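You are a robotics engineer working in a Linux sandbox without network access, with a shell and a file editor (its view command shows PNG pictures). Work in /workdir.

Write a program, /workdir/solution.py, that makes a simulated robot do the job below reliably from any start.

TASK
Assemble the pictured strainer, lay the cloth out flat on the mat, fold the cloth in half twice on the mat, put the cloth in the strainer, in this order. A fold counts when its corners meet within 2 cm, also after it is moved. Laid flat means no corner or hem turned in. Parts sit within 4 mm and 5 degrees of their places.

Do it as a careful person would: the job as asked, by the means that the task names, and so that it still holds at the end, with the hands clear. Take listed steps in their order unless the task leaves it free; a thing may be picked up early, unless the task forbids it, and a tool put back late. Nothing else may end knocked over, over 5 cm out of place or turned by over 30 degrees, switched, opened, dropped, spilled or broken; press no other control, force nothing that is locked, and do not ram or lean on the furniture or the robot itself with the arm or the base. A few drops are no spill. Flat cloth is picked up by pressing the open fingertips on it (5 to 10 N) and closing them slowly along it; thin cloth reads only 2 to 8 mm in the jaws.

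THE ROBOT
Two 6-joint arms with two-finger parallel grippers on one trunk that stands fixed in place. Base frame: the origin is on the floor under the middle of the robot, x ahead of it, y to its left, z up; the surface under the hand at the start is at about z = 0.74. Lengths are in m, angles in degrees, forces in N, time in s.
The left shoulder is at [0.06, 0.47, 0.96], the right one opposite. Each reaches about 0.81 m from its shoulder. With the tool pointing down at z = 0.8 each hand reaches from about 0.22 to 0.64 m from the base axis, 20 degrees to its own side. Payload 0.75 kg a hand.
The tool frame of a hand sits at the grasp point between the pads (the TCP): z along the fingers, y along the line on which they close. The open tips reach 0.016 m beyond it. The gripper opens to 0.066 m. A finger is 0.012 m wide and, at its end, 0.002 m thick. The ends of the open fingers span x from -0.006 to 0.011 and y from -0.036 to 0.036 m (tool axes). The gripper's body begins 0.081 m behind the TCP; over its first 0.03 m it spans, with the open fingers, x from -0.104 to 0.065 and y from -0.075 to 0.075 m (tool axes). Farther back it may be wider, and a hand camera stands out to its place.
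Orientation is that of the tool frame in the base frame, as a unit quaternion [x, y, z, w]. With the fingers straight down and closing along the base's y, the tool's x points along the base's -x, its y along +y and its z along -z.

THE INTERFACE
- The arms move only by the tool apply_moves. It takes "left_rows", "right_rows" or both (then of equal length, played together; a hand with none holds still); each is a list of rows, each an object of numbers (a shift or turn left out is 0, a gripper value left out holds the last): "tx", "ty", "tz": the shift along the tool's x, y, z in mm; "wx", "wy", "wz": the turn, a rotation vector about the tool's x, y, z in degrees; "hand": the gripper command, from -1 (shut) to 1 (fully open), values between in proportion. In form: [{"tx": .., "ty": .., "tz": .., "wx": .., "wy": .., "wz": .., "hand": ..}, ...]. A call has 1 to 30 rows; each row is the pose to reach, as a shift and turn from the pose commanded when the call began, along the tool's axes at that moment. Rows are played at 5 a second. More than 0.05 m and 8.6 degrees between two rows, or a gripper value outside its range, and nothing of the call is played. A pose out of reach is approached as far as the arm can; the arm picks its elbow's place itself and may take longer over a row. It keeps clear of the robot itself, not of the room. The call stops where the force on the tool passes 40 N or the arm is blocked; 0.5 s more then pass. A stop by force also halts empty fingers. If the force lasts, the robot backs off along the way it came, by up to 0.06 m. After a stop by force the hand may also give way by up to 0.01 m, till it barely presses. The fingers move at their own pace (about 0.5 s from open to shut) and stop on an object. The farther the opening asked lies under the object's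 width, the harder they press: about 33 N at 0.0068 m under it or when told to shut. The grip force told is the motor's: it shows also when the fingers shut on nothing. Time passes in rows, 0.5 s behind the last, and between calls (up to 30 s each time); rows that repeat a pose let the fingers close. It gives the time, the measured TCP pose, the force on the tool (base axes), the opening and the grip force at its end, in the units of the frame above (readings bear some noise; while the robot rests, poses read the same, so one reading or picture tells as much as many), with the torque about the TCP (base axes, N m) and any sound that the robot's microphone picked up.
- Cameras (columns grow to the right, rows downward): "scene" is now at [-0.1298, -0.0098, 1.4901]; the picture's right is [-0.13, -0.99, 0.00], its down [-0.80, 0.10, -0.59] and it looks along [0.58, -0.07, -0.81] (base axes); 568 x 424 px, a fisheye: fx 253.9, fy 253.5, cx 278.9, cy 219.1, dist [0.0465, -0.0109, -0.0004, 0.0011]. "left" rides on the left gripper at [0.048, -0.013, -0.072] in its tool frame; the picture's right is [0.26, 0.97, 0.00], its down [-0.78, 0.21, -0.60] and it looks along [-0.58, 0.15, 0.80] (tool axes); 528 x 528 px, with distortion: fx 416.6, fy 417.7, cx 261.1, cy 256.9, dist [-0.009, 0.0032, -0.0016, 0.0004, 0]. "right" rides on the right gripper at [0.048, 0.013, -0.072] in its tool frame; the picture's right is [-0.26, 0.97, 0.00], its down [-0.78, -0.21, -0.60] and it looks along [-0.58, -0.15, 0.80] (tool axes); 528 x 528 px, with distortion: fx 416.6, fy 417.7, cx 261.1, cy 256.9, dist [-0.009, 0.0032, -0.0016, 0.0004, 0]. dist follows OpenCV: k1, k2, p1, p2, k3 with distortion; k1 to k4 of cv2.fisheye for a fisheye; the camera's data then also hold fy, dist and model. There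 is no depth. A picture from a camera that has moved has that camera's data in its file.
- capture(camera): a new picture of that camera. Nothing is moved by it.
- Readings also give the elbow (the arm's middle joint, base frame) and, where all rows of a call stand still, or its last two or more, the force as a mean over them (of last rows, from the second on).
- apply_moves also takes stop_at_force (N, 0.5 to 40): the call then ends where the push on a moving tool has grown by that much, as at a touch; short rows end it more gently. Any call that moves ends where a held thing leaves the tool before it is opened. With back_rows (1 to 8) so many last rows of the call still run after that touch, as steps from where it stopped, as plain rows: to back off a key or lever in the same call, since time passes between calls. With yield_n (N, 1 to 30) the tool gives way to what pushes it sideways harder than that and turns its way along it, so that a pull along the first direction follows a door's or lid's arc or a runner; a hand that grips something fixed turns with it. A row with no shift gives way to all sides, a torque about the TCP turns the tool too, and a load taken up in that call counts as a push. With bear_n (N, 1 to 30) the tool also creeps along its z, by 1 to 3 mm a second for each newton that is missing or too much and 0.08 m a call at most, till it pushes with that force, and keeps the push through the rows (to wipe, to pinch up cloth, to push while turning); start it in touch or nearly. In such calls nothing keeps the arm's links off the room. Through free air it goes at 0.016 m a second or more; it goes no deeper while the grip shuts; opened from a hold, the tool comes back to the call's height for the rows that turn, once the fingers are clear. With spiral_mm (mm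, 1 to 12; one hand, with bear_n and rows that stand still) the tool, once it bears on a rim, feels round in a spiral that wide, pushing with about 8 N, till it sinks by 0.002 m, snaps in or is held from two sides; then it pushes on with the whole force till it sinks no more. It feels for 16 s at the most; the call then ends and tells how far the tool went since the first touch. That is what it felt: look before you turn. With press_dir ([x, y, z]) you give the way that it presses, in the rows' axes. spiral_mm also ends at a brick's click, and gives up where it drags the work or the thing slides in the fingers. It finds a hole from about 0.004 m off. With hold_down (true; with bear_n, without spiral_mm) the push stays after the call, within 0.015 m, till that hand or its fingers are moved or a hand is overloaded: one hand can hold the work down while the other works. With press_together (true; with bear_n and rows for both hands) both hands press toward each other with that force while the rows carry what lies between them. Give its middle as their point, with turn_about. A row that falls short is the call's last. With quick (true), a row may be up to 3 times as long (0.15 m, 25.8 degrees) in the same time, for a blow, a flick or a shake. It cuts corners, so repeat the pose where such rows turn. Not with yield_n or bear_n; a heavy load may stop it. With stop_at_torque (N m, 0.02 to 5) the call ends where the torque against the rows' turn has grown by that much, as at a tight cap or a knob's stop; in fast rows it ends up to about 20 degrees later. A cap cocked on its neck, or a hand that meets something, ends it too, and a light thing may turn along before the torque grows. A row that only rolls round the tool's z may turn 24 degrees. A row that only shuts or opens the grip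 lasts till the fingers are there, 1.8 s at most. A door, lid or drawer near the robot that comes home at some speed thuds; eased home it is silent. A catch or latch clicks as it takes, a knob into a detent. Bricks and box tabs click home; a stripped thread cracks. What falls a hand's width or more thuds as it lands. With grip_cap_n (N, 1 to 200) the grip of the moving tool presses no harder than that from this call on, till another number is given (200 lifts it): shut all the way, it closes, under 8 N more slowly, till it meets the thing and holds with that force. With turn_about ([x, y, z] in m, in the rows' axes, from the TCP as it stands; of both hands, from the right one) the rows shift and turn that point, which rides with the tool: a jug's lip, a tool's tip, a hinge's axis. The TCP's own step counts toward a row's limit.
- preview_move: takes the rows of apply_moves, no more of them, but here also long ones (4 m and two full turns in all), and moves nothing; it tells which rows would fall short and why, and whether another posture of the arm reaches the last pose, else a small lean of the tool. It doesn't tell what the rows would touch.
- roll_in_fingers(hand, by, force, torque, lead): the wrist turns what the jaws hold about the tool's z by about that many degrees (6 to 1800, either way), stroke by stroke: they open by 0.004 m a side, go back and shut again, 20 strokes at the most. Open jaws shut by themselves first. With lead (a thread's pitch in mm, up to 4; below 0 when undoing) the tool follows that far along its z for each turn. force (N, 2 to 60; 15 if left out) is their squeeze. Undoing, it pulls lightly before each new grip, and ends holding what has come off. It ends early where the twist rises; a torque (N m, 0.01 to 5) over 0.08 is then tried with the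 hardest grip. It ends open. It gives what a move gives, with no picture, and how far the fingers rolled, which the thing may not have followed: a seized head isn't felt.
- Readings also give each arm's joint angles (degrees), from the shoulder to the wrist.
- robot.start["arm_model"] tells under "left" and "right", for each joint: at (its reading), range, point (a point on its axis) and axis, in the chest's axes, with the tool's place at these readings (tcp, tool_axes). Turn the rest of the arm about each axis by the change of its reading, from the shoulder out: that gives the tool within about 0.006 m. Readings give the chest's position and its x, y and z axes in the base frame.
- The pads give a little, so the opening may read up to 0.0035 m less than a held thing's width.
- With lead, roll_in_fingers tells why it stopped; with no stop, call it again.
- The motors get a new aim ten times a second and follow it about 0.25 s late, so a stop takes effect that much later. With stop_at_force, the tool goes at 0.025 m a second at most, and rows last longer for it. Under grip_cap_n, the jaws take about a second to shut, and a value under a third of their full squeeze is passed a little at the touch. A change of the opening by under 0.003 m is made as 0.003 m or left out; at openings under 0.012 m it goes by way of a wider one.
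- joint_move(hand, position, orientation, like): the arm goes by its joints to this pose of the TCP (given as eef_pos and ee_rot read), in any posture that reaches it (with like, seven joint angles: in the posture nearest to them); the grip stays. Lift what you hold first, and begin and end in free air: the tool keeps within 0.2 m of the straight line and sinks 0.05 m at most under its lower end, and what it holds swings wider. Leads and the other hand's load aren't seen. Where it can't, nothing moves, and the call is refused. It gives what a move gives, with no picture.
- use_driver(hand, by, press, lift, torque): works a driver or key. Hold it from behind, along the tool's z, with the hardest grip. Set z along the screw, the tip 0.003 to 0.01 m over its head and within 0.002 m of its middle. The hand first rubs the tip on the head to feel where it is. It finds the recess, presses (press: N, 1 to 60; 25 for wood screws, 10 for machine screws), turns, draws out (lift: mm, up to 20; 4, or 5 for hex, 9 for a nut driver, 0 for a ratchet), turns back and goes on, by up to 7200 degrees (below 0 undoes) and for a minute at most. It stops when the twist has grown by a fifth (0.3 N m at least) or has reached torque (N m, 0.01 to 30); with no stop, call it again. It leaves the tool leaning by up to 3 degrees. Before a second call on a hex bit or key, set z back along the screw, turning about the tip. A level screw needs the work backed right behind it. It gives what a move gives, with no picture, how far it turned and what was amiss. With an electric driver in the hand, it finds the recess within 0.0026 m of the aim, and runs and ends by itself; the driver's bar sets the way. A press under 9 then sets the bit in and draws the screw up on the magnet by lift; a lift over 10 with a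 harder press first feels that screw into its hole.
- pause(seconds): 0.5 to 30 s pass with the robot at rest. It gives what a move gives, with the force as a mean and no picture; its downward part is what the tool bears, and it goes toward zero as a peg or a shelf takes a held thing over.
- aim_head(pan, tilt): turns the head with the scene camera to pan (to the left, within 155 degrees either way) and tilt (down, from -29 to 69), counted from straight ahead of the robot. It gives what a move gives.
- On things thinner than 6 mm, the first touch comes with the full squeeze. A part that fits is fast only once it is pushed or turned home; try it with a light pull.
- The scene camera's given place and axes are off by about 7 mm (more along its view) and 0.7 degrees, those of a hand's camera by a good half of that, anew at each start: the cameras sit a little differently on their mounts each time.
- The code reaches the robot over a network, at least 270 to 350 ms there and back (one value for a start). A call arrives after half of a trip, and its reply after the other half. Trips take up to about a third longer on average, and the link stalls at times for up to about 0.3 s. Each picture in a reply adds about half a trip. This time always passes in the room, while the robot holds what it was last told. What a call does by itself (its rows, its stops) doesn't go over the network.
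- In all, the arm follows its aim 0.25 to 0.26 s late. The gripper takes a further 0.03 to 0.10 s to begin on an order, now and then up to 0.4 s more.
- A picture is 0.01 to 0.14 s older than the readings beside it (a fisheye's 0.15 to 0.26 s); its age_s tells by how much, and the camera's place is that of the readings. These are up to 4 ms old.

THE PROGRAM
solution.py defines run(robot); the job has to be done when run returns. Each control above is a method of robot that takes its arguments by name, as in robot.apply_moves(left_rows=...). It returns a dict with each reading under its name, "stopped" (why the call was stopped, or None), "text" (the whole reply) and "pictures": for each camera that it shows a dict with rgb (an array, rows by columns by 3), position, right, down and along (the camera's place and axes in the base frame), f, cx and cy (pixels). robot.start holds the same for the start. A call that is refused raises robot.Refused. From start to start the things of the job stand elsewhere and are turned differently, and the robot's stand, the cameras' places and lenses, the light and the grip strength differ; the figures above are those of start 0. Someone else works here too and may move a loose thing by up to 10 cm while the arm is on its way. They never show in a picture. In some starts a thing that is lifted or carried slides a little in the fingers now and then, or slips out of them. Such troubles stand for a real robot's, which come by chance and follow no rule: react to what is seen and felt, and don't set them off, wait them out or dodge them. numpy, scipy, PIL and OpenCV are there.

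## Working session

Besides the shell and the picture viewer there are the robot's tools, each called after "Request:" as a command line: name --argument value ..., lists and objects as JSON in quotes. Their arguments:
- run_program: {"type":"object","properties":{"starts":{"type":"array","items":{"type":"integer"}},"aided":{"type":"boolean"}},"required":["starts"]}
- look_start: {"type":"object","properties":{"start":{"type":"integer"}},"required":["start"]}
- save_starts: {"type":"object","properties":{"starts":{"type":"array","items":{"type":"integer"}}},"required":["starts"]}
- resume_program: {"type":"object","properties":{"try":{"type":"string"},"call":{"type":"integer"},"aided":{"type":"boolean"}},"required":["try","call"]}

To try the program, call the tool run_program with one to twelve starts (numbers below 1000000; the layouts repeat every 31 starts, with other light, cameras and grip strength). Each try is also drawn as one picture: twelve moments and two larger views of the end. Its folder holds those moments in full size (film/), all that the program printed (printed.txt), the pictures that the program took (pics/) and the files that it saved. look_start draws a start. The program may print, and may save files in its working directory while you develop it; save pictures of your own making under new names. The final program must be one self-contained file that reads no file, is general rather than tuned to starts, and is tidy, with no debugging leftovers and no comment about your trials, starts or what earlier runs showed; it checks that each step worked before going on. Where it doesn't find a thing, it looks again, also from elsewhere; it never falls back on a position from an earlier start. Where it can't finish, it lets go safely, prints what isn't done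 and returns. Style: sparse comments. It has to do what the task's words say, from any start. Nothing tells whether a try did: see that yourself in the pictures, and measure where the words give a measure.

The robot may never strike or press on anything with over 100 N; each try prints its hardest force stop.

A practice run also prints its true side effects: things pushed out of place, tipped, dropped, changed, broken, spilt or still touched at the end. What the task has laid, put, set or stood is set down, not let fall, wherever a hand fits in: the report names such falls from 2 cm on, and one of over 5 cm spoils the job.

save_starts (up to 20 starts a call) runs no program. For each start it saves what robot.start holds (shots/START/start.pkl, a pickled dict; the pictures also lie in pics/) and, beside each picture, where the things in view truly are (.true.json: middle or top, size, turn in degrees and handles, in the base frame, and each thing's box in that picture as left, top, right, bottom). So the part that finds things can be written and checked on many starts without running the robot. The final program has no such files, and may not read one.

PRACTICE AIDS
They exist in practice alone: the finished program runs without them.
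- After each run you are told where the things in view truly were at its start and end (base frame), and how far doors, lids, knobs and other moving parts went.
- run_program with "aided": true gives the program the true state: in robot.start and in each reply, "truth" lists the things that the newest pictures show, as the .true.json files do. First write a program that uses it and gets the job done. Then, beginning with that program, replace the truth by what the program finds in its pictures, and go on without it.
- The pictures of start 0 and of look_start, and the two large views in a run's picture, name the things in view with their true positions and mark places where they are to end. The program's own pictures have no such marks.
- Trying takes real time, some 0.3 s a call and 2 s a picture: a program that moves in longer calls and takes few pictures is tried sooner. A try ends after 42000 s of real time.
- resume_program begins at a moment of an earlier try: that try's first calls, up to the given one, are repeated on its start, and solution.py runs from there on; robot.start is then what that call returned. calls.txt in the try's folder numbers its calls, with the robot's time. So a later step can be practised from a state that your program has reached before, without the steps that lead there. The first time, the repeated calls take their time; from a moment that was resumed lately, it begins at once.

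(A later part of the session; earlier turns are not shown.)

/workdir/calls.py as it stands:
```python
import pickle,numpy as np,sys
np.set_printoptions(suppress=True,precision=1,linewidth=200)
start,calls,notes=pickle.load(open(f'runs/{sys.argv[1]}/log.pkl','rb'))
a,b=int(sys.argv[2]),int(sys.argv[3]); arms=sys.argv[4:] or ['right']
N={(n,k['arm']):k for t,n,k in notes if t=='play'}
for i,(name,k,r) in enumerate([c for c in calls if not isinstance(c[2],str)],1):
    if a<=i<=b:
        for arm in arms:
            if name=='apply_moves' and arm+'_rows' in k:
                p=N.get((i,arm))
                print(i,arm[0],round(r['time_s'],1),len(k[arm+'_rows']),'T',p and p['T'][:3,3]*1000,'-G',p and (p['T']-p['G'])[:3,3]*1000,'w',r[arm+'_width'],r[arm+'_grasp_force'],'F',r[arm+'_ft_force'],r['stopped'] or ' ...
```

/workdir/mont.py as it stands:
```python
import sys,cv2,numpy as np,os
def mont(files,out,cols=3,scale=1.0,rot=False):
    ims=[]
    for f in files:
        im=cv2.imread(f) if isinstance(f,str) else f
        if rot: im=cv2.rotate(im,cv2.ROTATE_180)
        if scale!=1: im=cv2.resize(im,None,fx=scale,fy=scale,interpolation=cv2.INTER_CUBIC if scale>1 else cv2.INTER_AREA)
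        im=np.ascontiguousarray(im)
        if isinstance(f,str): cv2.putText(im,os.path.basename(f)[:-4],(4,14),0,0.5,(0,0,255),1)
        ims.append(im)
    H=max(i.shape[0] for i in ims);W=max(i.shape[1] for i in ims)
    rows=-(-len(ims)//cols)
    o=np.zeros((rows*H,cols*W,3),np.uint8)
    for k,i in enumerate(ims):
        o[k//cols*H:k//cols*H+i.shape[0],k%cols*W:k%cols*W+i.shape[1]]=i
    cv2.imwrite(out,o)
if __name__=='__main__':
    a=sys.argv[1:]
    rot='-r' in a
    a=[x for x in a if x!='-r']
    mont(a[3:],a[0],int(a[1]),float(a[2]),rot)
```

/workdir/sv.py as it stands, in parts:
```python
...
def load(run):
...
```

Request:
resume_program --try "009_start6" --call 277 --aided true

```text
start 6: the program ran to its end; ended at 548 s after 27 calls; force stops 0; side effects: none; picture: runs/013_start6/film.png
truly, at the start (base frame, m): bearer rail middle [0.553, -0.373, 0.757], turned -87.0 degrees; bearer rail middle [0.603, -0.385, 0.757], turned -89.0 degrees; bearer rail middle [0.682, -0.332, 0.757], turned -92.0 degrees; strainer middle [0.375, 0.323, 0.758], turned 84.0 degrees; cloth middle [0.613, 0.262, 0.758], its own corners [[0.685, 0.328, 0.741], [0.648, 0.24, 0.741], [0.573, 0.196, 0.749], [0.603, 0.341, 0.757]], 23% lying open; mat top [0.453, -0.05, 0.744], turned 90.0 degrees; strain sieve top [0.375, 0.323, 0.751], turned 84.0 degrees; stoneware dish middle [0.398, -0.375, 0.765], turned -90.0 degrees
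truly, at the end (base frame, m): bearer rail middle [0.302, -0.724, 0.791], turned -73.0 degrees; bearer rail middle [0.373, -0.702, 0.791], turned -72.0 degrees; strainer middle [0.374, -0.702, 0.809], turned 108.0 degrees; cloth middle [0.34, 0.004, 0.747], its own corners [[0.302, 0.151, 0.746], [0.316, 0.137, 0.764], [0.246, -0.113, 0.743], [0.26, -0.123, 0.742]], 51% lying open; mat top [0.453, -0.05, 0.744], turned 90.0 degrees; strain sieve top [0.374, -0.702, 0.802], turned -72.0 degrees
```

Request:
resume_program --try "009_start4" --call 270 --aided true

```text
start 4: the program ran to its end; ended at 522 s after 28 calls; force stops 0; side effects: none; picture: runs/014_start4/film.png
truly, at the start (base frame, m): bearer rail middle [0.549, -0.298, 0.757], turned -89.0 degrees; bearer rail middle [0.6, -0.284, 0.757], turned -87.0 degrees; bearer rail middle [0.706, -0.346, 0.757], turned -76.0 degrees; strainer middle [0.381, 0.453, 0.758], turned 7.0 degrees; cloth middle [0.604, 0.359, 0.758], its own corners [[0.682, 0.435, 0.741], [0.678, 0.334, 0.741], [0.567, 0.3, 0.741], [0.618, 0.408, 0.765]], 28% lying open; mat top [0.453, 0.05, 0.744], turned 90.0 degrees; strain sieve top [0.381, 0.453, 0.751], turned 7.0 degrees; stoneware dish middle [0.398, -0.275, 0.765], turned -90.0 degrees; leaflet middle [0.728, 0.028, 0.873], turned -90.0 degrees
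truly, at the end (base frame, m): bearer rail middle [0.311, -0.562, 0.791], turned -115.0 degrees; bearer rail middle [0.38, -0.593, 0.795], turned -115.0 degrees; bearer rail middle [0.447, -0.625, 0.791], turned -115.0 degrees; strainer middle [0.379, -0.595, 0.813], turned -115.0 degrees; cloth middle [0.396, 0.095, 0.751], its own corners [[0.366, 0.226, 0.751], [0.356, 0.247, 0.745], [0.259, -0.014, 0.747], [0.461, -0.018, 0.752]], 55% lying open; mat top [0.453, 0.05, 0.744], turned 90.0 degrees; strain sieve top [0.379, -0.595, 0.806], turned -115.0 degrees; leaflet middle [0.728, 0.028, 0.873], turned -90.0 degrees
```

```bash
cd /workdir; cut -c1-230 runs/013_start6/dbg.txt runs/014_start4/dbg.txt | grep -v "restored\|cpu\|leans"; python3 pv.py 6 0.55 -r 013_start6:3~8 014_start4:3~8 013_start6:9,10 014_start4:9,10
```

```text
[6 511s p2] flat open 0.96 top 0.76 [[286, 172, 7], [547, 160, 1], [550, -110, 1], [279, -101, -1]] sides [261 270 271 273]
[6 511s p2] quad [[284, 162], [278, -102], [557, -115], [550, 162]] [264 279 277 266] area 0.995
[11 524s p2] pressed [('left', array([ 2. ,  3.8,  1.7,  0.8, -0.5, -0.4]), [-4.8, 3.5, 8.7]), ('right', array([ 0.4, -2.2,  0.7, -0.2,  0.1, -0.1]), [0.4, -0.4, 9.6])]
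[12 526s p2] pinched [('left', 0.0015, array([-11.2,   2.7,   2.2]), [2.3, -1.9, 6.1]), ('right', 0.0016, array([-11.7,   0.5,   0.8]), [5.4, 3.8, 4.9])]
[14 526s p4] pinched open 0.9 [([241.2, -15.2, -6.0], 0), ([244.9, 5.8, -2.0], 1)] [[286, 171, 6], [527, 156, 0], [534, -99, 1], [289, -105, 3]]
[15 532s p4] end [('left', 0.0015, array([-1. , -0.3,  0.4]), array([ 0.6341, -0.1526, -0.7581])), ('right', 0.0016, array([1.3, 0.4, 1.3]), array([ 0.0013,  0.0034, -1.    ]))]
[17 532s p6] carried open 0.48 [([30.2, -19.7, 9.0], 15), ([22.9, 11.3, 8.0], 9)] [[292, 170, 6], [322, 150, 15], [307, -95, 9], [284, -106, 1]]
[20 534s p8] opened open 0.48 [([44.2, -18.5, 16.0], 20), ([30.9, 5.4, 23.0], 25)] [[289, 169, 4], [333, 150, 20], [315, -101, 25], [284, -106, 2]]
[27 547s p10] folded once open 0.51 [([14.2, -13.8, 18.0], 20), ([-14.1, 9.8, 1.0], -1)] [[307, 199, 2], [321, 185, 20], [254, -65, -1], [268, -75, -2]]
[27 547s p10] quad [[311, 206], [250, -73], [391, -93], [441, 170]] [286 143 267 136] area 0.534
[6 485s p2] flat open 0.94 top 0.758 [[549, 130, 3], [283, 100, 4], [298, -172, 5], [557, -144, 6]] sides [268 273 260 274]
[6 485s p2] quad [[285, 98], [297, -160], [561, -143], [556, 131]] [258 264 274 273] area 0.98
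[12 499s p2] pressed [('left', array([-0.2,  2.5,  0.6,  0.2,  0.2, -0. ]), [-2.5, 1.0, 10.6]), ('right', array([ 1. , -9.7,  0.7, -2.1, -0.1,  0.4]), [-10.6, -8.4, 13.8])]
[13 501s p2] pinched [('left', 0.0018, array([-8.7,  3.6,  3.7]), [5.7, -0.9, 6.1]), ('right', 0.0, array([-6.9, -9.9,  1. ]), [5.8, 3.0, 5.5])]
[15 501s p4] pinched open 0.91 [([233.1, 15.4, 1.0], 6), ([262.2, 28.2, 6.0], 11)] [[536, 129, 6], [303, 114, 5], [297, -162, 5], [560, -134, 11]]
[16 507s p4] end [('left', 0.0015, array([-1.3,  0.3,  0.4]), array([ 0.6881,  0.0618, -0.723 ])), ('right', 0.0, array([-0.7, -0. ,  0.5]), array([-0.0224, -0.0647, -0.9977]))]
[18 507s p6] carried open 0.53 [([17.0, -6.1, 5.0], 10), ([183.6, 83.7, 6.0], 9)] [[309, 105, 10], [292, 111, 5], [304, -164, 3], [488, -80, 9]]
[21 509s p8] opened open 0.54 [([11.9, -12.1, 9.0], 10), ([185.6, 81.7, 5.0], 8)] [[301, 99, 10], [289, 111, 1], [304, -164, 3], [490, -82, 8]]
[28 521s p10] folded once open 0.55 [([9.9, -21.1, 6.0], 7), ([202.0, -5.4, 5.0], 8)] [[364, 177, 7], [354, 198, 1], [255, -63, 3], [457, -68, 8]]
[28 521s p10] quad [[354, 195], [253, -58], [444, -97], [497, 144]] [272 195 247 152] area 0.581
```

View /workdir/v/a.png

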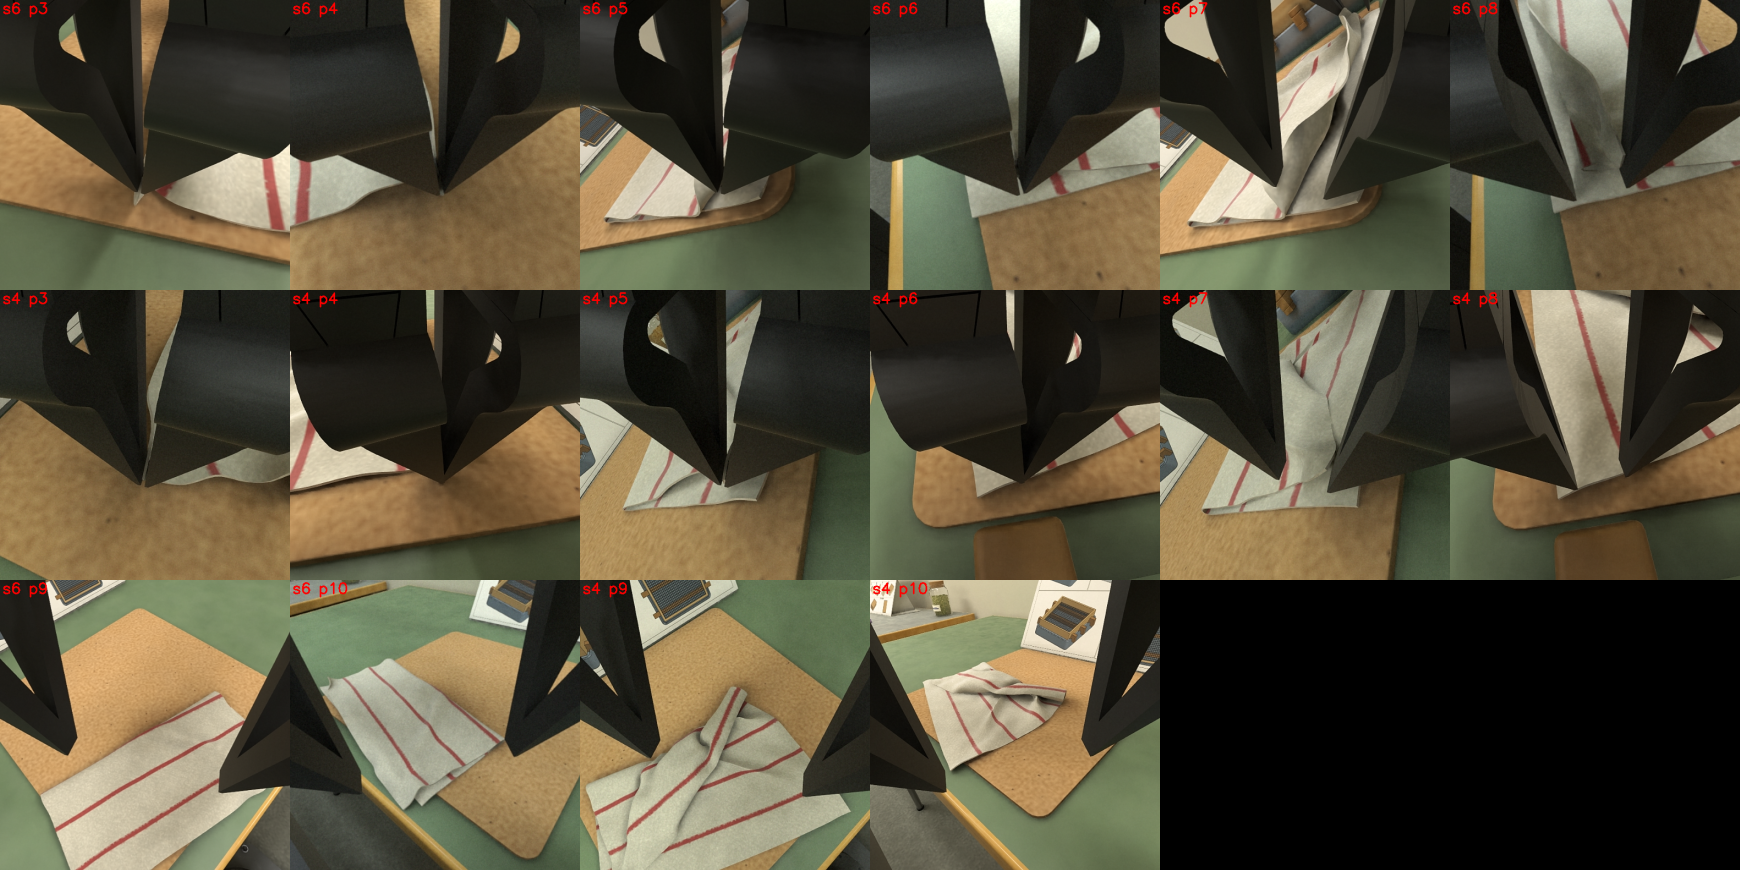

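```bash
cd /workdir && python3 calls.py 013_start6 18 27 left right | cut -c1-200; grep -i "sound\|STOP" runs/013_start6/dbg.txt runs/014_start4/dbg.txt | cut -c1-200
```

```text
18 l 534.5 1 T [301.9 115.2 766.4] -G [ 1.1 -1.8  2.2] w 0.0207 0.0 F [-0.4, 2.7, 7.1] 
18 r 534.5 1 T [ 305.5 -140.5  767.9] -G [ 0.3 -0.4 -0.1] w 0.0217 0.2 F [-0.4, -0.6, 1.4] 
21 l 536.9 13 T [299.3 115.9 766.7] -G [  60.2   -9.5 -115.5] w 0.0212 0.1 F [2.7, -2.2, -0.9] 
21 r 536.9 13 T [ 297.1 -140.8  769.4] -G [  26.9   -1.5 -116.6] w 0.0217 0.0 F [1.3, 2.1, -0.8] 
22 l 538.0 1 T [299.1 116.1 766.8] -G [  60.    -9.3 -115.4] w 0.0213 0.0 F [2.6, -2.7, -1.1] 
23 r 539.1 1 T [ 296.9 -140.7  769.7] -G [  26.6   -1.5 -116.3] w 0.0217 0.1 F [2.2, 1.9, -1.1] 
24 l 543.2 16 T [395.5 554.5 872.7] -G [  55.5   -5.5 -107.3] w 0.066 0.0 F [2.6, 0.5, -1.1] 
24 r 543.2 16 T [ 366.2 -560.   862.8] -G [  26.2   -0.  -117.2] w 0.066 0.1 F [2.2, -1.0, -1.8] 
25 l 547.1 15 T [325.2  55.8 937.5] -G [  53.8   -4.7 -117.4] w 0.066 0.0 F [-3.0, 3.1, 0.2] 
25 r 547.1 15 T [ 246.5 -165.1  880.8] -G [  26.8   -2.5 -123.1] w 0.066 0.1 F [0.1, 1.0, -2.1] 
```

View /workdir/runs/013_start6/film.png

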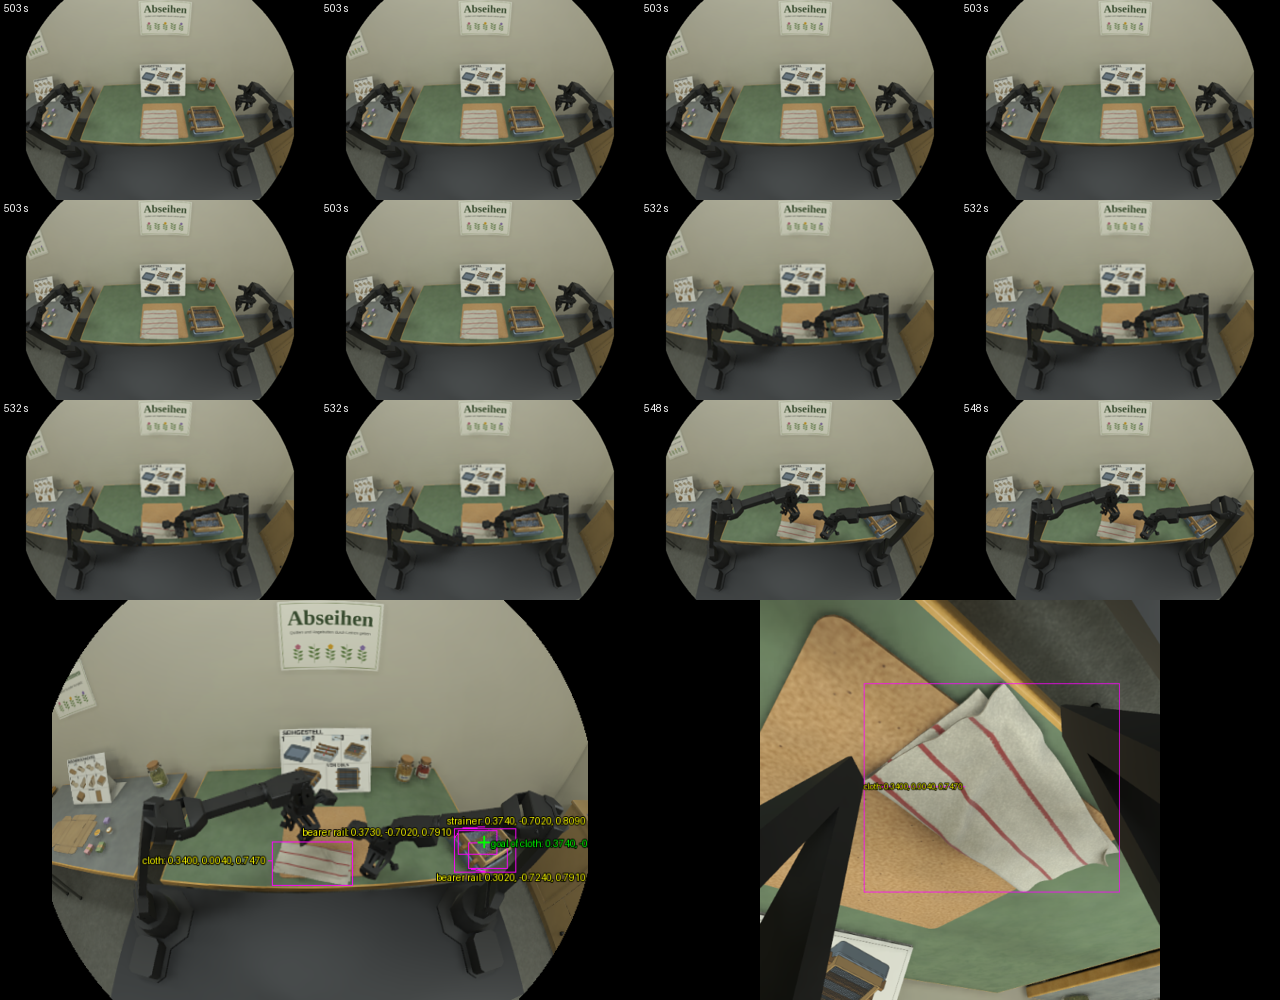

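```bash
cd /workdir && ls && ls runs | tail -8 && wc -l src/* exp/* && python3 - <<'E'
import pickle,glob
for r in ('013_start6','014_start4'):
    L=pickle.load(open(f'runs/{r}/log.pkl','rb'))
    print(type(L),len(L))
    for i in range(19,24):
        e=L[i]
        print(i, type(e), (e.keys() if isinstance(e,dict) else [type(x) for x in e]))
    break
E
```

```text
an1.py
an2.py
an3.py
an4.py
an5.py
an6.py
an7.py
an8.py
ba.py
build.py
calls.py
draw
dry.py
dry2.py
exp
fit1.py
fit2.py
geo.py
kin.py
mont.py
pics
pv.py
replay.py
runs
shots
show_truth.py
snap.py
solution.py
src
src_v008
src_v009
start0
state
sv.py
t1.py
t2.py
t3.py
t4.py
t5.py
t6.py
v
x_base.py
009_start7
009_start8
009_start9
010_start6
011_start4
012_start6
013_start6
014_start4
  216 src/10_core.py
  309 src/20_arm.py
  275 src/30_fit.py
  110 src/40_parts.py
  313 src/50_assembly.py
   48 src/60_cloth_vision.py
  162 src/70_cloth.py
  154 src/85_dbg.py
   78 exp/common.py
   27 exp/e1.py
   10 exp/e2.py
  189 exp/e3.py
    8 exp/r1.py
    8 exp/r2.py
 1907 total
<class 'tuple'> 3Traceback (most recent call last):
  File "<stdin>", line 6, in <module>
IndexError: tuple index out of range
```

```bash
cd /workdir && cat src/10_core.py src/20_arm.py
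```

```text
"""Assemble the strainer, lay the cloth flat, fold it twice and put it in the strainer."""
import itertools

import cv2
import numpy as np
from scipy.ndimage import map_coordinates
from scipy.spatial.transform import Rotation

TABLE = 0.74
MAT_TOP = TABLE + 0.004
UP = np.array([0.0, 0.0, 1.0])


class Failed(Exception):
    """A step that could not be completed."""


# ---------------------------------------------------------------- geometry

def unit(v):
    v = np.asarray(v, float)
    return v / np.maximum(np.linalg.norm(v, axis=-1, keepdims=True), 1e-12)


def norm(v):
    return np.linalg.norm(v, axis=-1)


def turn(rotvec):
    return cv2.Rodrigues(np.asarray(rotvec, float))[0]


def rotvec(R):
    return Rotation.from_matrix(R).as_rotvec()


def spin(degrees):
    return turn(UP * np.radians(degrees))


def heading(v):
    return np.degrees(np.arctan2(v[1], v[0]))


def toward(degrees):
    return spin(degrees)[:, 0]


def wrap(degrees, period=360):
    return (degrees + period / 2) % period - period / 2


def at(p, z):
    return np.array([p[0], p[1], z], float)


def pose(p, R=np.eye(3)):
    T = np.eye(4)
    T[:3, :3], T[:3, 3] = R, p
    return T


def apply(T, points):
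    return np.asarray(points, float) @ T[:3, :3].T + T[:3, 3]


def inverse(T):
    return pose(-T[:3, :3].T @ T[:3, 3], T[:3, :3].T)


def shifted(T, v):
    return pose(T[:3, 3] + v, T[:3, :3])


def backed(T, distance):
    return shifted(T, -T[:3, 2] * distance)


def nudged(T, x):
    """T shifted by x[:3] and turned about its own origin by x[3:], in base axes."""
    return pose(T[:3, 3] + x[:3], turn(x[3:]) @ T[:3, :3])


def difference(A, B):
    """The nudge that takes B to A."""
    return np.r_[A[:3, 3] - B[:3, 3], rotvec(A[:3, :3] @ B[:3, :3].T)]


def orthonormal(M):
    U, _, V = np.linalg.svd(np.asarray(M, float))
    return U @ V


def tool_down(yaw, lean=0.0, lean_heading=None):
    """Fingers down, the hand camera looking along yaw; the tips then swung by lean toward lean_heading."""
    axis = np.cross(toward(yaw if lean_heading is None else lean_heading), UP)
    return turn(axis * np.radians(lean)) @ spin(yaw) @ np.diag([-1.0, 1.0, -1.0])


def least_squares(residuals, x, scale=1.0, steps=5):
    """Gauss-Newton with Cauchy weights; x is in units of its prior spread about zero."""
    x = np.array(x, float)
    for _ in range(steps):
        r = residuals(x)
        J = np.stack([(residuals(x + 1e-3 * e) - r) / 1e-3 for e in np.eye(len(x))], 1)
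        w = 1 / (1 + (r / scale) ** 2)
        x -= np.linalg.solve(J.T @ (J * w[:, None]) + np.eye(len(x)), J.T @ (w * r) + x)
    return x


def disc(radius):
    size = 2 * int(round(radius)) + 1
    return cv2.getStructuringElement(cv2.MORPH_ELLIPSE, (size, size))


def blur(image, sigma):
    return cv2.GaussianBlur(np.asarray(image, np.float32), (0, 0), sigma)


def largest(mask):
    count, labels, stats, _ = cv2.connectedComponentsWithStats(mask.astype(np.uint8))
    if count < 2:
        return np.zeros(mask.shape, bool)
    return labels == 1 + np.argmax(stats[1:, cv2.CC_STAT_AREA])


# ---------------------------------------------------------------- pictures

class View:
    """One picture with its lens, its pose T and colour features."""

    def __init__(self, picture, balance, hidden=None):
        self.raw = np.asarray(picture['rgb'])[..., :3]
        axes = np.array([picture['right'], picture['down'], picture['along']]).T
        self.given = self.T = pose(picture['position'], orthonormal(axes))
        self.f = np.array([picture['f'], picture.get('fy', picture['f'])])
        self.c = np.array([picture['cx'], picture['cy']])
        self.dist = np.array(picture['dist'], float)
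        self.fisheye = picture['model'] == 'fisheye'
        self.hidden = np.zeros(self.raw.shape[:2], bool) if hidden is None else hidden
        self.develop(balance)

    def develop(self, balance):
        self.rgb = self.raw.astype(np.float32) * np.float32(balance)
        logs = np.log(blur(self.rgb, 0.5 if self.fisheye else 0.8) + 4)
        self.red = logs[..., 0] - logs[..., 1]
        self.blue = logs[..., 2] - logs[..., 1]
        self.light = logs[..., 1]
        self.dark = self.raw.max(2) < 55

    @property
    def eye(self):
        return self.T[:3, 3]

    def project(self, points):
        X = (np.asarray(points, float) - self.eye) @ self.T[:3, :3]
        d = self.dist
        if self.fisheye:
            r = np.hypot(X[..., 0], X[..., 1]) + 1e-12
            t = np.arctan2(r, X[..., 2])
            gain = t * np.polyval([d[3], d[2], d[1], d[0], 1], t * t) / r
            return X[..., :2] * gain[..., None] * self.f + self.c
        z = np.maximum(X[..., 2], 1e-3)
        x, y = X[..., 0] / z, X[..., 1] / z
        r2 = np.minimum(x * x + y * y, 2)
        k = np.polyval([d[4], d[1], d[0], 1], r2)
        u = x * k + 2 * d[2] * x * y + d[3] * (r2 + 2 * x * x)
        v = y * k + 2 * d[3] * x * y + d[2] * (r2 + 2 * y * y)
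        return np.stack([u, v], -1) * self.f + self.c

    def own_rays(self, pixels):
        K = np.array([[self.f[0], 0, self.c[0]], [0, self.f[1], self.c[1]], [0, 0, 1]])
        undistort = cv2.fisheye.undistortPoints if self.fisheye else cv2.undistortPoints
        flat = undistort(np.asarray(pixels, float).reshape(-1, 1, 2), K, self.dist).reshape(-1, 2)
        return np.c_[flat, np.ones(len(flat))]

    def land(self, own_rays, z):
        rays = own_rays @ self.T[:3, :3].T
        return self.eye + rays * ((z - self.eye[2]) / rays[:, 2])[:, None]

    @staticmethod
    def sample(image, pixels, outside=0.0):
        return map_coordinates(np.asarray(image, np.float32), [pixels[..., 1], pixels[..., 0]], order=1, cval=outside)


class Plan:
    """A level grid onto which pictures are mapped; rows run along x, columns along y."""

    def __init__(self, centre, half_x, half_y, step):
        self.step = step
        self.origin = np.array([centre[0] - half_x, centre[1] - half_y])
        self.z = centre[2]
        self.shape = (int(round(2 * half_x / step)) + 1, int(round(2 * half_y / step)) + 1)
        self.points = self.place(np.stack(np.indices(self.shape), -1))

    def place(self, cells):
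        xy = self.origin + np.asarray(cells) * self.step
        return np.concatenate([xy, np.full(xy.shape[:-1] + (1,), self.z)], -1)

    def cell(self, points):
        return (np.asarray(points)[..., :2] - self.origin) / self.step

    def map(self, view, *images):
        """The images on the grid, and last where the view sees it."""
        uv = view.project(self.points).astype(np.float32)
        maps = [cv2.remap(np.asarray(i, np.float32), uv, None, cv2.INTER_LINEAR) for i in images + (~view.hidden,)]
        return maps[:-1] + [maps[-1] > 0.99]

    def read(self, image, points):
        return View.sample(image, self.cell(points)[..., ::-1])

    def box(self, mask):
        """Middle, side lengths and heading of the smallest rectangle round the mask."""
        centre, size, angle = cv2.minAreaRect(np.argwhere(mask).astype(np.float32))
        return self.place(centre), np.array(size) * self.step, angle


# ---------------------------------------------------------------- arms

JOINTS = [0, 1, 3, 4, 5, 6]
FULL_OPEN = 0.066
TIP = 0.016
# The soft joints: spring rates, sag per N m of gravity torque and half the friction band.
STIFFNESS = np.array([43.0, 265.0, 227.0, 10.4, 37.0, 10.4])
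SAG = np.radians([0.0, 0.19, 0.22, 1.6, 0.6, 0.0])
BAND = np.radians([0.22, 0.58, 0.35, 0.08, 0.05, 0.2])
# Spread of the unknown errors: the arm's base pose, the joints' zeros and the camera's mount.
ERROR_SPREAD = np.r_[[0.005] * 3, [0.01] * 3, [0.015] * 3, [0.05] * 3, [0.003] * 3, [0.005] * 3]


class Arm:
    """Kinematics, calibration and command state of one arm. Joint angles are as the motors read them."""

    def __init__(self, name, start):
        model = start['arm_model'][name]
        chest = np.array(start['chest position'])
        self.name = name
        self.side = 1 if name == 'left' else -1
        self.home = np.radians(model['at'])[JOINTS]
        self.limits = np.radians(model['range'])[JOINTS]
        self.points = np.array(model['point'])[JOINTS] + chest
        self.axes = unit(np.array(model['axis'])[JOINTS])
        self.tcp = pose(np.array(model['tcp']) + chest, orthonormal(np.array(model['tool_axes']).T))
        self.shoulder = self.points[1]
        self.given_mount = inverse(self.tcp) @ View(start['pictures'][name], 1).given
        self.set_errors(np.zeros(18))
        self.q = self.goal = self.home.copy()
        self.aim = None
        self.lost = True
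        self.way = np.zeros(6)
        self.bias = np.zeros(6)
        self.width = start[name + '_width']
        self.balance = np.ones(3)
        self.fingers = None

    def set_errors(self, errors):
        self.base = nudged(pose(self.shoulder), errors[:6]) @ pose(-self.shoulder)
        self.zeros = errors[6:12]
        self.mount = nudged(self.given_mount, errors[12:])

    def chain(self, q):
        R, t = np.eye(3), np.zeros(3)
        points, axes = np.empty((6, 3)), np.empty((6, 3))
        for i in range(6):
            points[i], axes[i] = R @ self.points[i] + t, R @ self.axes[i]
            Q = turn(axes[i] * (q[i] - self.home[i]))
            R, t = Q @ R, Q @ (t - points[i]) + points[i]
        return pose(t, R) @ self.tcp, points, axes

    def jacobian(self, q):
        T, points, axes = self.chain(q)
        return T, np.r_[np.cross(axes, T[:3, 3] - points).T, axes.T]

    def solve(self, target, q):
        """Joint angles that put the nominal chain at the target, or None."""
        for _ in range(30):
            T, J = self.jacobian(q)
            error = difference(target, T)
            if np.abs(error).max() < 2e-5:
                return q
            step = np.linalg.solve(J.T @ J + 1e-6 * np.eye(6), J.T @ error)
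            q = q + step * min(1, 0.6 / np.abs(step).max())
        return None

    def tool(self, q=None):
        """Where the tool truly is."""
        return self.base @ self.chain((self.q if q is None else q) + self.zeros)[0]

    def reach(self, T, near=None, margin=3.0):
        """Joint angles for a true tool pose, with the elbow up and clear of limits and singularities, or None."""
        target = inverse(self.base) @ T
        wrist = apply(target, [0, 0, -norm(self.points[4] - self.tcp[:3, 3])]) - self.shoulder
        if norm(wrist) > norm(self.points[2] - self.shoulder) + norm(self.points[4] - self.points[2]):
            return None
        if near is None:
            q = np.radians([heading(wrist) * self.axes[0, 2], 20, 95, 0, 50, 0])
            seed, _, axes = self.chain(q)
            q[5] = difference(target, seed)[3:] @ axes[5]
        else:
            q = near + self.zeros
        q = self.solve(target, q)
        if q is None:
            return None
        q = wrap(q, 2 * np.pi) - self.zeros
        low = np.maximum(self.limits[:, 0], np.radians([-180, -180, 22, -110, 8, -180]))
        high = np.minimum(self.limits[:, 1], np.radians([180, 180, 165, 110, 180, 180]))
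        return q if np.all((q > low + np.radians(margin)) & (q < high - np.radians(margin))) else None

    def command(self, q, force):
        """The joint command that brings the arm to q against gravity and friction, and pushes with force."""
        T, points, axes = self.chain(q)
        masses = [((points[1] + points[2]) / 2, 0.8, 1), ((points[2] + points[4]) / 2, 0.7, 2),
                  (points[4] + 0.09 * T[:3, 2], 0.6, 5)]
        gravity = sum((np.cross(p - points, -9.8 * m * UP) * axes).sum(1) * (np.arange(6) <= last)
                      for p, m, last in masses)
        torque = np.cross(axes, T[:3, 3] - points) @ force
        return q - SAG * gravity + BAND * self.way + self.bias + torque / STIFFNESS

    def read(self, reply):
        q = np.radians(reply[self.name + '_joint angles'])[JOINTS]
        T, J = self.jacobian(q)
        error = np.array(reply[self.name + '_eef_pos']) - T[:3, 3]
        self.q = q + J[:3].T @ np.linalg.solve(J[:3] @ J[:3].T + 0.01 * np.eye(3), error)
        self.width = reply[self.name + '_width']
        self.grip_force = reply[self.name + '_grasp_force']

    def bearing(self, p):
        return heading(np.asarray(p)[:2] - self.shoulder[:2])

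    def drawn_in(self, T, distance):
        return shifted(T, -toward(self.bearing(T[:3, 3])) * distance)

    def leaned_out(self, R, p, degrees):
        return turn(np.cross(toward(self.bearing(p)), UP) * np.radians(degrees)) @ R

    def viewpoint(self, target, R, distance, pixel_row=-0.2):
        """The tool pose from which the hand camera sees the target, a little off the fingers' side of the picture."""
        ray = R @ self.mount[:3, :3] @ unit([0, pixel_row, 1])
        return pose(target - ray * distance - R @ self.mount[:3, 3], R)


class Rig:
    """The robot: both arms, in true poses, and the cameras."""

    def __init__(self, robot):
        self.robot = robot
        self.left, self.right = self.arms = Arm('left', robot.start), Arm('right', robot.start)
        self.scene_error = np.zeros(6)
        self.scene_balance = np.ones(3)
        self.stopped = None

    def other(self, arm):
        return self.right if arm is self.left else self.left

    def take(self, reply):
        for arm in self.arms:
            arm.read(reply)
        self.stopped = reply['stopped']

    def look(self, arm=None):
        """A picture of the arm's hand camera, or of the scene camera."""
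        name = arm.name if arm else 'scene'
        picture = self.robot.capture(camera=name)['pictures'][name]
        if arm is None:
            view = View(picture, self.scene_balance)
            view.T = nudged(view.given, self.scene_error)
        else:
            view = View(picture, arm.balance, arm.fingers)
            q = arm.solve(view.given @ inverse(arm.given_mount), arm.q)
            view.q = arm.q = arm.q if q is None else q
            view.T = arm.tool() @ arm.mount
        view.arm = arm
        dbg_view(view)  # DBG
        return view

    def rise(self, arm, height, width=None):
        """Straight up, drawing in toward the shoulder if the arm would not reach."""
        T = arm.tool(arm.goal)
        for inward in np.arange(0, 0.2, 0.01):
            goal = arm.drawn_in(shifted(T, UP * height), inward)
            if arm.reach(goal, arm.goal) is not None:
                return self.move(arm, goal, step=0.025, width=width)

    def look_at(self, arm, target, yaw, lean, distance, pixel_row=-0.1):
        """A picture of the target from the reachable pose nearest to the wanted one."""
        for extra in (0, 4, 8, 12, 16, 20, 24, 28, 32, 36, 40, 45, 50, -8, -16, -24):
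            R = arm.leaned_out(tool_down(yaw, lean), target, extra)
            T = arm.viewpoint(target, R, distance + 0.002 * max(extra, 0), pixel_row)
            if T[2, 3] > 0.87 and arm.reach(T, margin=4) is not None:
                self.travel({arm: T}, FULL_OPEN)
                return [self.look(arm)]
        return []

    def rest(self, seconds):
        self.take(self.robot.pause(seconds=seconds))

    def sync(self, arm, q):
        """Go to q by a joint move, after which the commanded pose is known."""
        arm.way, arm.bias = np.sign(q - arm.q), np.zeros(6)
        aim = arm.command(q, np.zeros(3))
        T = arm.chain(aim)[0]
        self.take(self.robot.joint_move(hand=arm.name, position=T[:3, 3].tolist(),
                                        orientation=Rotation.from_matrix(T[:3, :3]).as_quat().tolist(),
                                        like=np.insert(np.degrees(aim), 2, 0.0).tolist()))
        arm.goal, arm.aim, arm.lost = q, aim, False

    def play(self, paths, widths=None, forces=None, **options):
        """Follow joint paths of equal length. Widths and forces may be given per arm, as one value or one per row."""
        count = len(next(iter(paths.values())))
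        aims, grips = {}, {}
        for arm, path in paths.items():
            push = np.broadcast_to((forces or {}).get(arm, np.zeros(3)), (count, 3))
            aims[arm] = [arm.aim]
            for before, q, force in zip([arm.goal] + list(path), path, push):
                arm.way = np.where(np.abs(q - before) > np.radians(0.03), np.sign(q - before), arm.way)
                aims[arm].append(arm.command(q, force))
            if (widths or {}).get(arm) is not None:
                grips[arm] = np.broadcast_to(widths[arm], count)
            arm.goal = path[-1]
        rows = []
        for i in range(count):
            steps = [difference(arm.chain(a[i + 1])[0], arm.chain(a[i])[0]) for arm, a in aims.items()]
            parts = int(max(max(norm(s[:3]) / 0.048, np.degrees(norm(s[3:])) / 8.3) for s in steps)) + 1
            rows += [(i, {arm: a[i] + (a[i + 1] - a[i]) * k / parts for arm, a in aims.items()})
                     for k in range(1, parts + 1)]
        for first in range(0, len(rows), 30):
            batch = rows[first:first + 30]
            call = {arm.name + '_rows': [self.row(arm, row[arm], grips[arm][i] if arm in grips else None)
                                         for i, row in batch] for arm in paths}
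            self.take(self.robot.apply_moves(**call, **options))
            for arm in paths:
                arm.aim = batch[-1][1][arm]
            dbg_play(self, paths, forces, first + 30 >= len(rows))  # DBG
            if self.stopped:
                for arm in paths:
                    arm.goal, arm.lost, arm.bias = arm.q, True, np.zeros(6)
                    arm.aim = arm.command(arm.q, np.zeros(3))
                return False
        return True

    @staticmethod
    def row(arm, aim, width):
        step = inverse(arm.chain(arm.aim)[0]) @ arm.chain(aim)[0]
        values = np.r_[step[:3, 3] * 1000, np.degrees(rotvec(step[:3, :3]))]
        row = dict(zip(('tx', 'ty', 'tz', 'wx', 'wy', 'wz'), values.tolist()))
        if width is not None:
            row['hand'] = float(np.clip(2 * width / FULL_OPEN - 1, -1, 1))
        return row

    @staticmethod
    def lines(routes, step):
        """Joint paths along straight lines through each arm's poses, all arms passing them together."""
        paths = {arm: [arm.goal] for arm in routes}
        for leg in zip(*routes.values()):
            starts = [arm.tool(paths[arm][-1]) for arm in routes]
            moves = [difference(T, S) for T, S in zip(leg, starts)]
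            count = int(max(max(norm(m[:3]) / step, np.degrees(norm(m[3:])) / 7) for m in moves)) + 1
            for arm, S, m in zip(routes, starts, moves):
                for k in range(1, count + 1):
                    T = nudged(S, m * k / count)
                    ways = (arm.reach(arm.drawn_in(T, inward), paths[arm][-1], margin=0) for inward in np.arange(0, 0.08, 0.003))
                    q = next((q for q in ways if q is not None), None)
                    if q is None or np.abs(q - paths[arm][-1]).max() > 1:
                        raise Failed(f'the {arm.name} arm does not reach its way')
                    paths[arm].append(q)
        return {arm: path[1:] for arm, path in paths.items()}

    def follow(self, routes, step=0.035, **options):
        for arm, route in routes.items():
            arm.bias = arm.bias * np.exp(-norm(route[-1][:3, 3] - arm.tool(arm.goal)[:3, 3]) / 0.1)
        return self.play(self.lines(routes, step), **options)

    def move(self, arm, *poses, step=0.035, width=None, force=np.zeros(3), **options):
        return self.follow({arm: poses}, step, widths={arm: width}, forces={arm: force}, **options)

    def travel(self, goals, width=None):
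        """Free moves by the joints, for hands that are above the things on the table."""
        paths = {}
        for arm, T in goals.items():
            q = arm.reach(T, margin=0)
            if q is None:
                raise Failed(f'the {arm.name} arm does not reach its goal')
            if arm.aim is None:
                self.sync(arm, q)
            elif arm.lost:
                self.sync(arm, arm.q)
            paths[arm], arm.bias = q, np.zeros(6)
        count = 1
        for arm, q in paths.items():
            marks = [arm.tool(arm.goal + (q - arm.goal) * t) for t in np.linspace(0, 1, 9)]
            moves = np.array([difference(b, a) for a, b in zip(marks, marks[1:])])
            count = max(count, int(8 * max(norm(moves[:, :3]).max() / 0.044, np.degrees(norm(moves[:, 3:]).max()) / 7.8)) + 1)
        return self.play({arm: np.linspace(arm.goal, q, count + 1)[1:] for arm, q in paths.items()},
                         widths={arm: width for arm in paths})

    def settle(self, arms, tolerance=0.001, turn_tolerance=0.5, tries=4):
        """Correct what sag and friction have left between the arms and their goals."""
        for _ in range(tries):
            off = [arm for arm in arms if not self.arrived(arm, tolerance, turn_tolerance)]
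            if not off:
                return True
            for arm in off:
                error = arm.goal - arm.q
                error[np.abs(error) < np.radians([0.05, 0.05, 0.05, 0.12, 0.08, 0.25])] = 0
                arm.way = np.where(error * arm.way > 0, arm.way, np.where(error == 0, arm.way, np.sign(error) * 0.9))
                arm.bias = arm.bias + 0.7 * np.clip(error, -0.04, 0.04)
            self.play({arm: [arm.goal] for arm in off})
        return all(self.arrived(arm, tolerance, turn_tolerance) for arm in arms)

    @staticmethod
    def arrived(arm, tolerance, turn_tolerance):
        error = difference(arm.tool(arm.goal), arm.tool())
        return norm(error[:3]) < tolerance and np.degrees(norm(error[3:])) < turn_tolerance

    def grip(self, arms, width, force=np.zeros(3), **options):
        return self.play({arm: [arm.goal] for arm in arms}, {arm: width for arm in arms},
                         {arm: force for arm in arms}, **options)

    @staticmethod
    def parked(arm):
        return pose([0.34, 0.56 * arm.side, 0.98], tool_down(0))

    def park(self, *arms):
        self.travel({arm: self.parked(arm) for arm in arms or self.arms}, FULL_OPEN)
```

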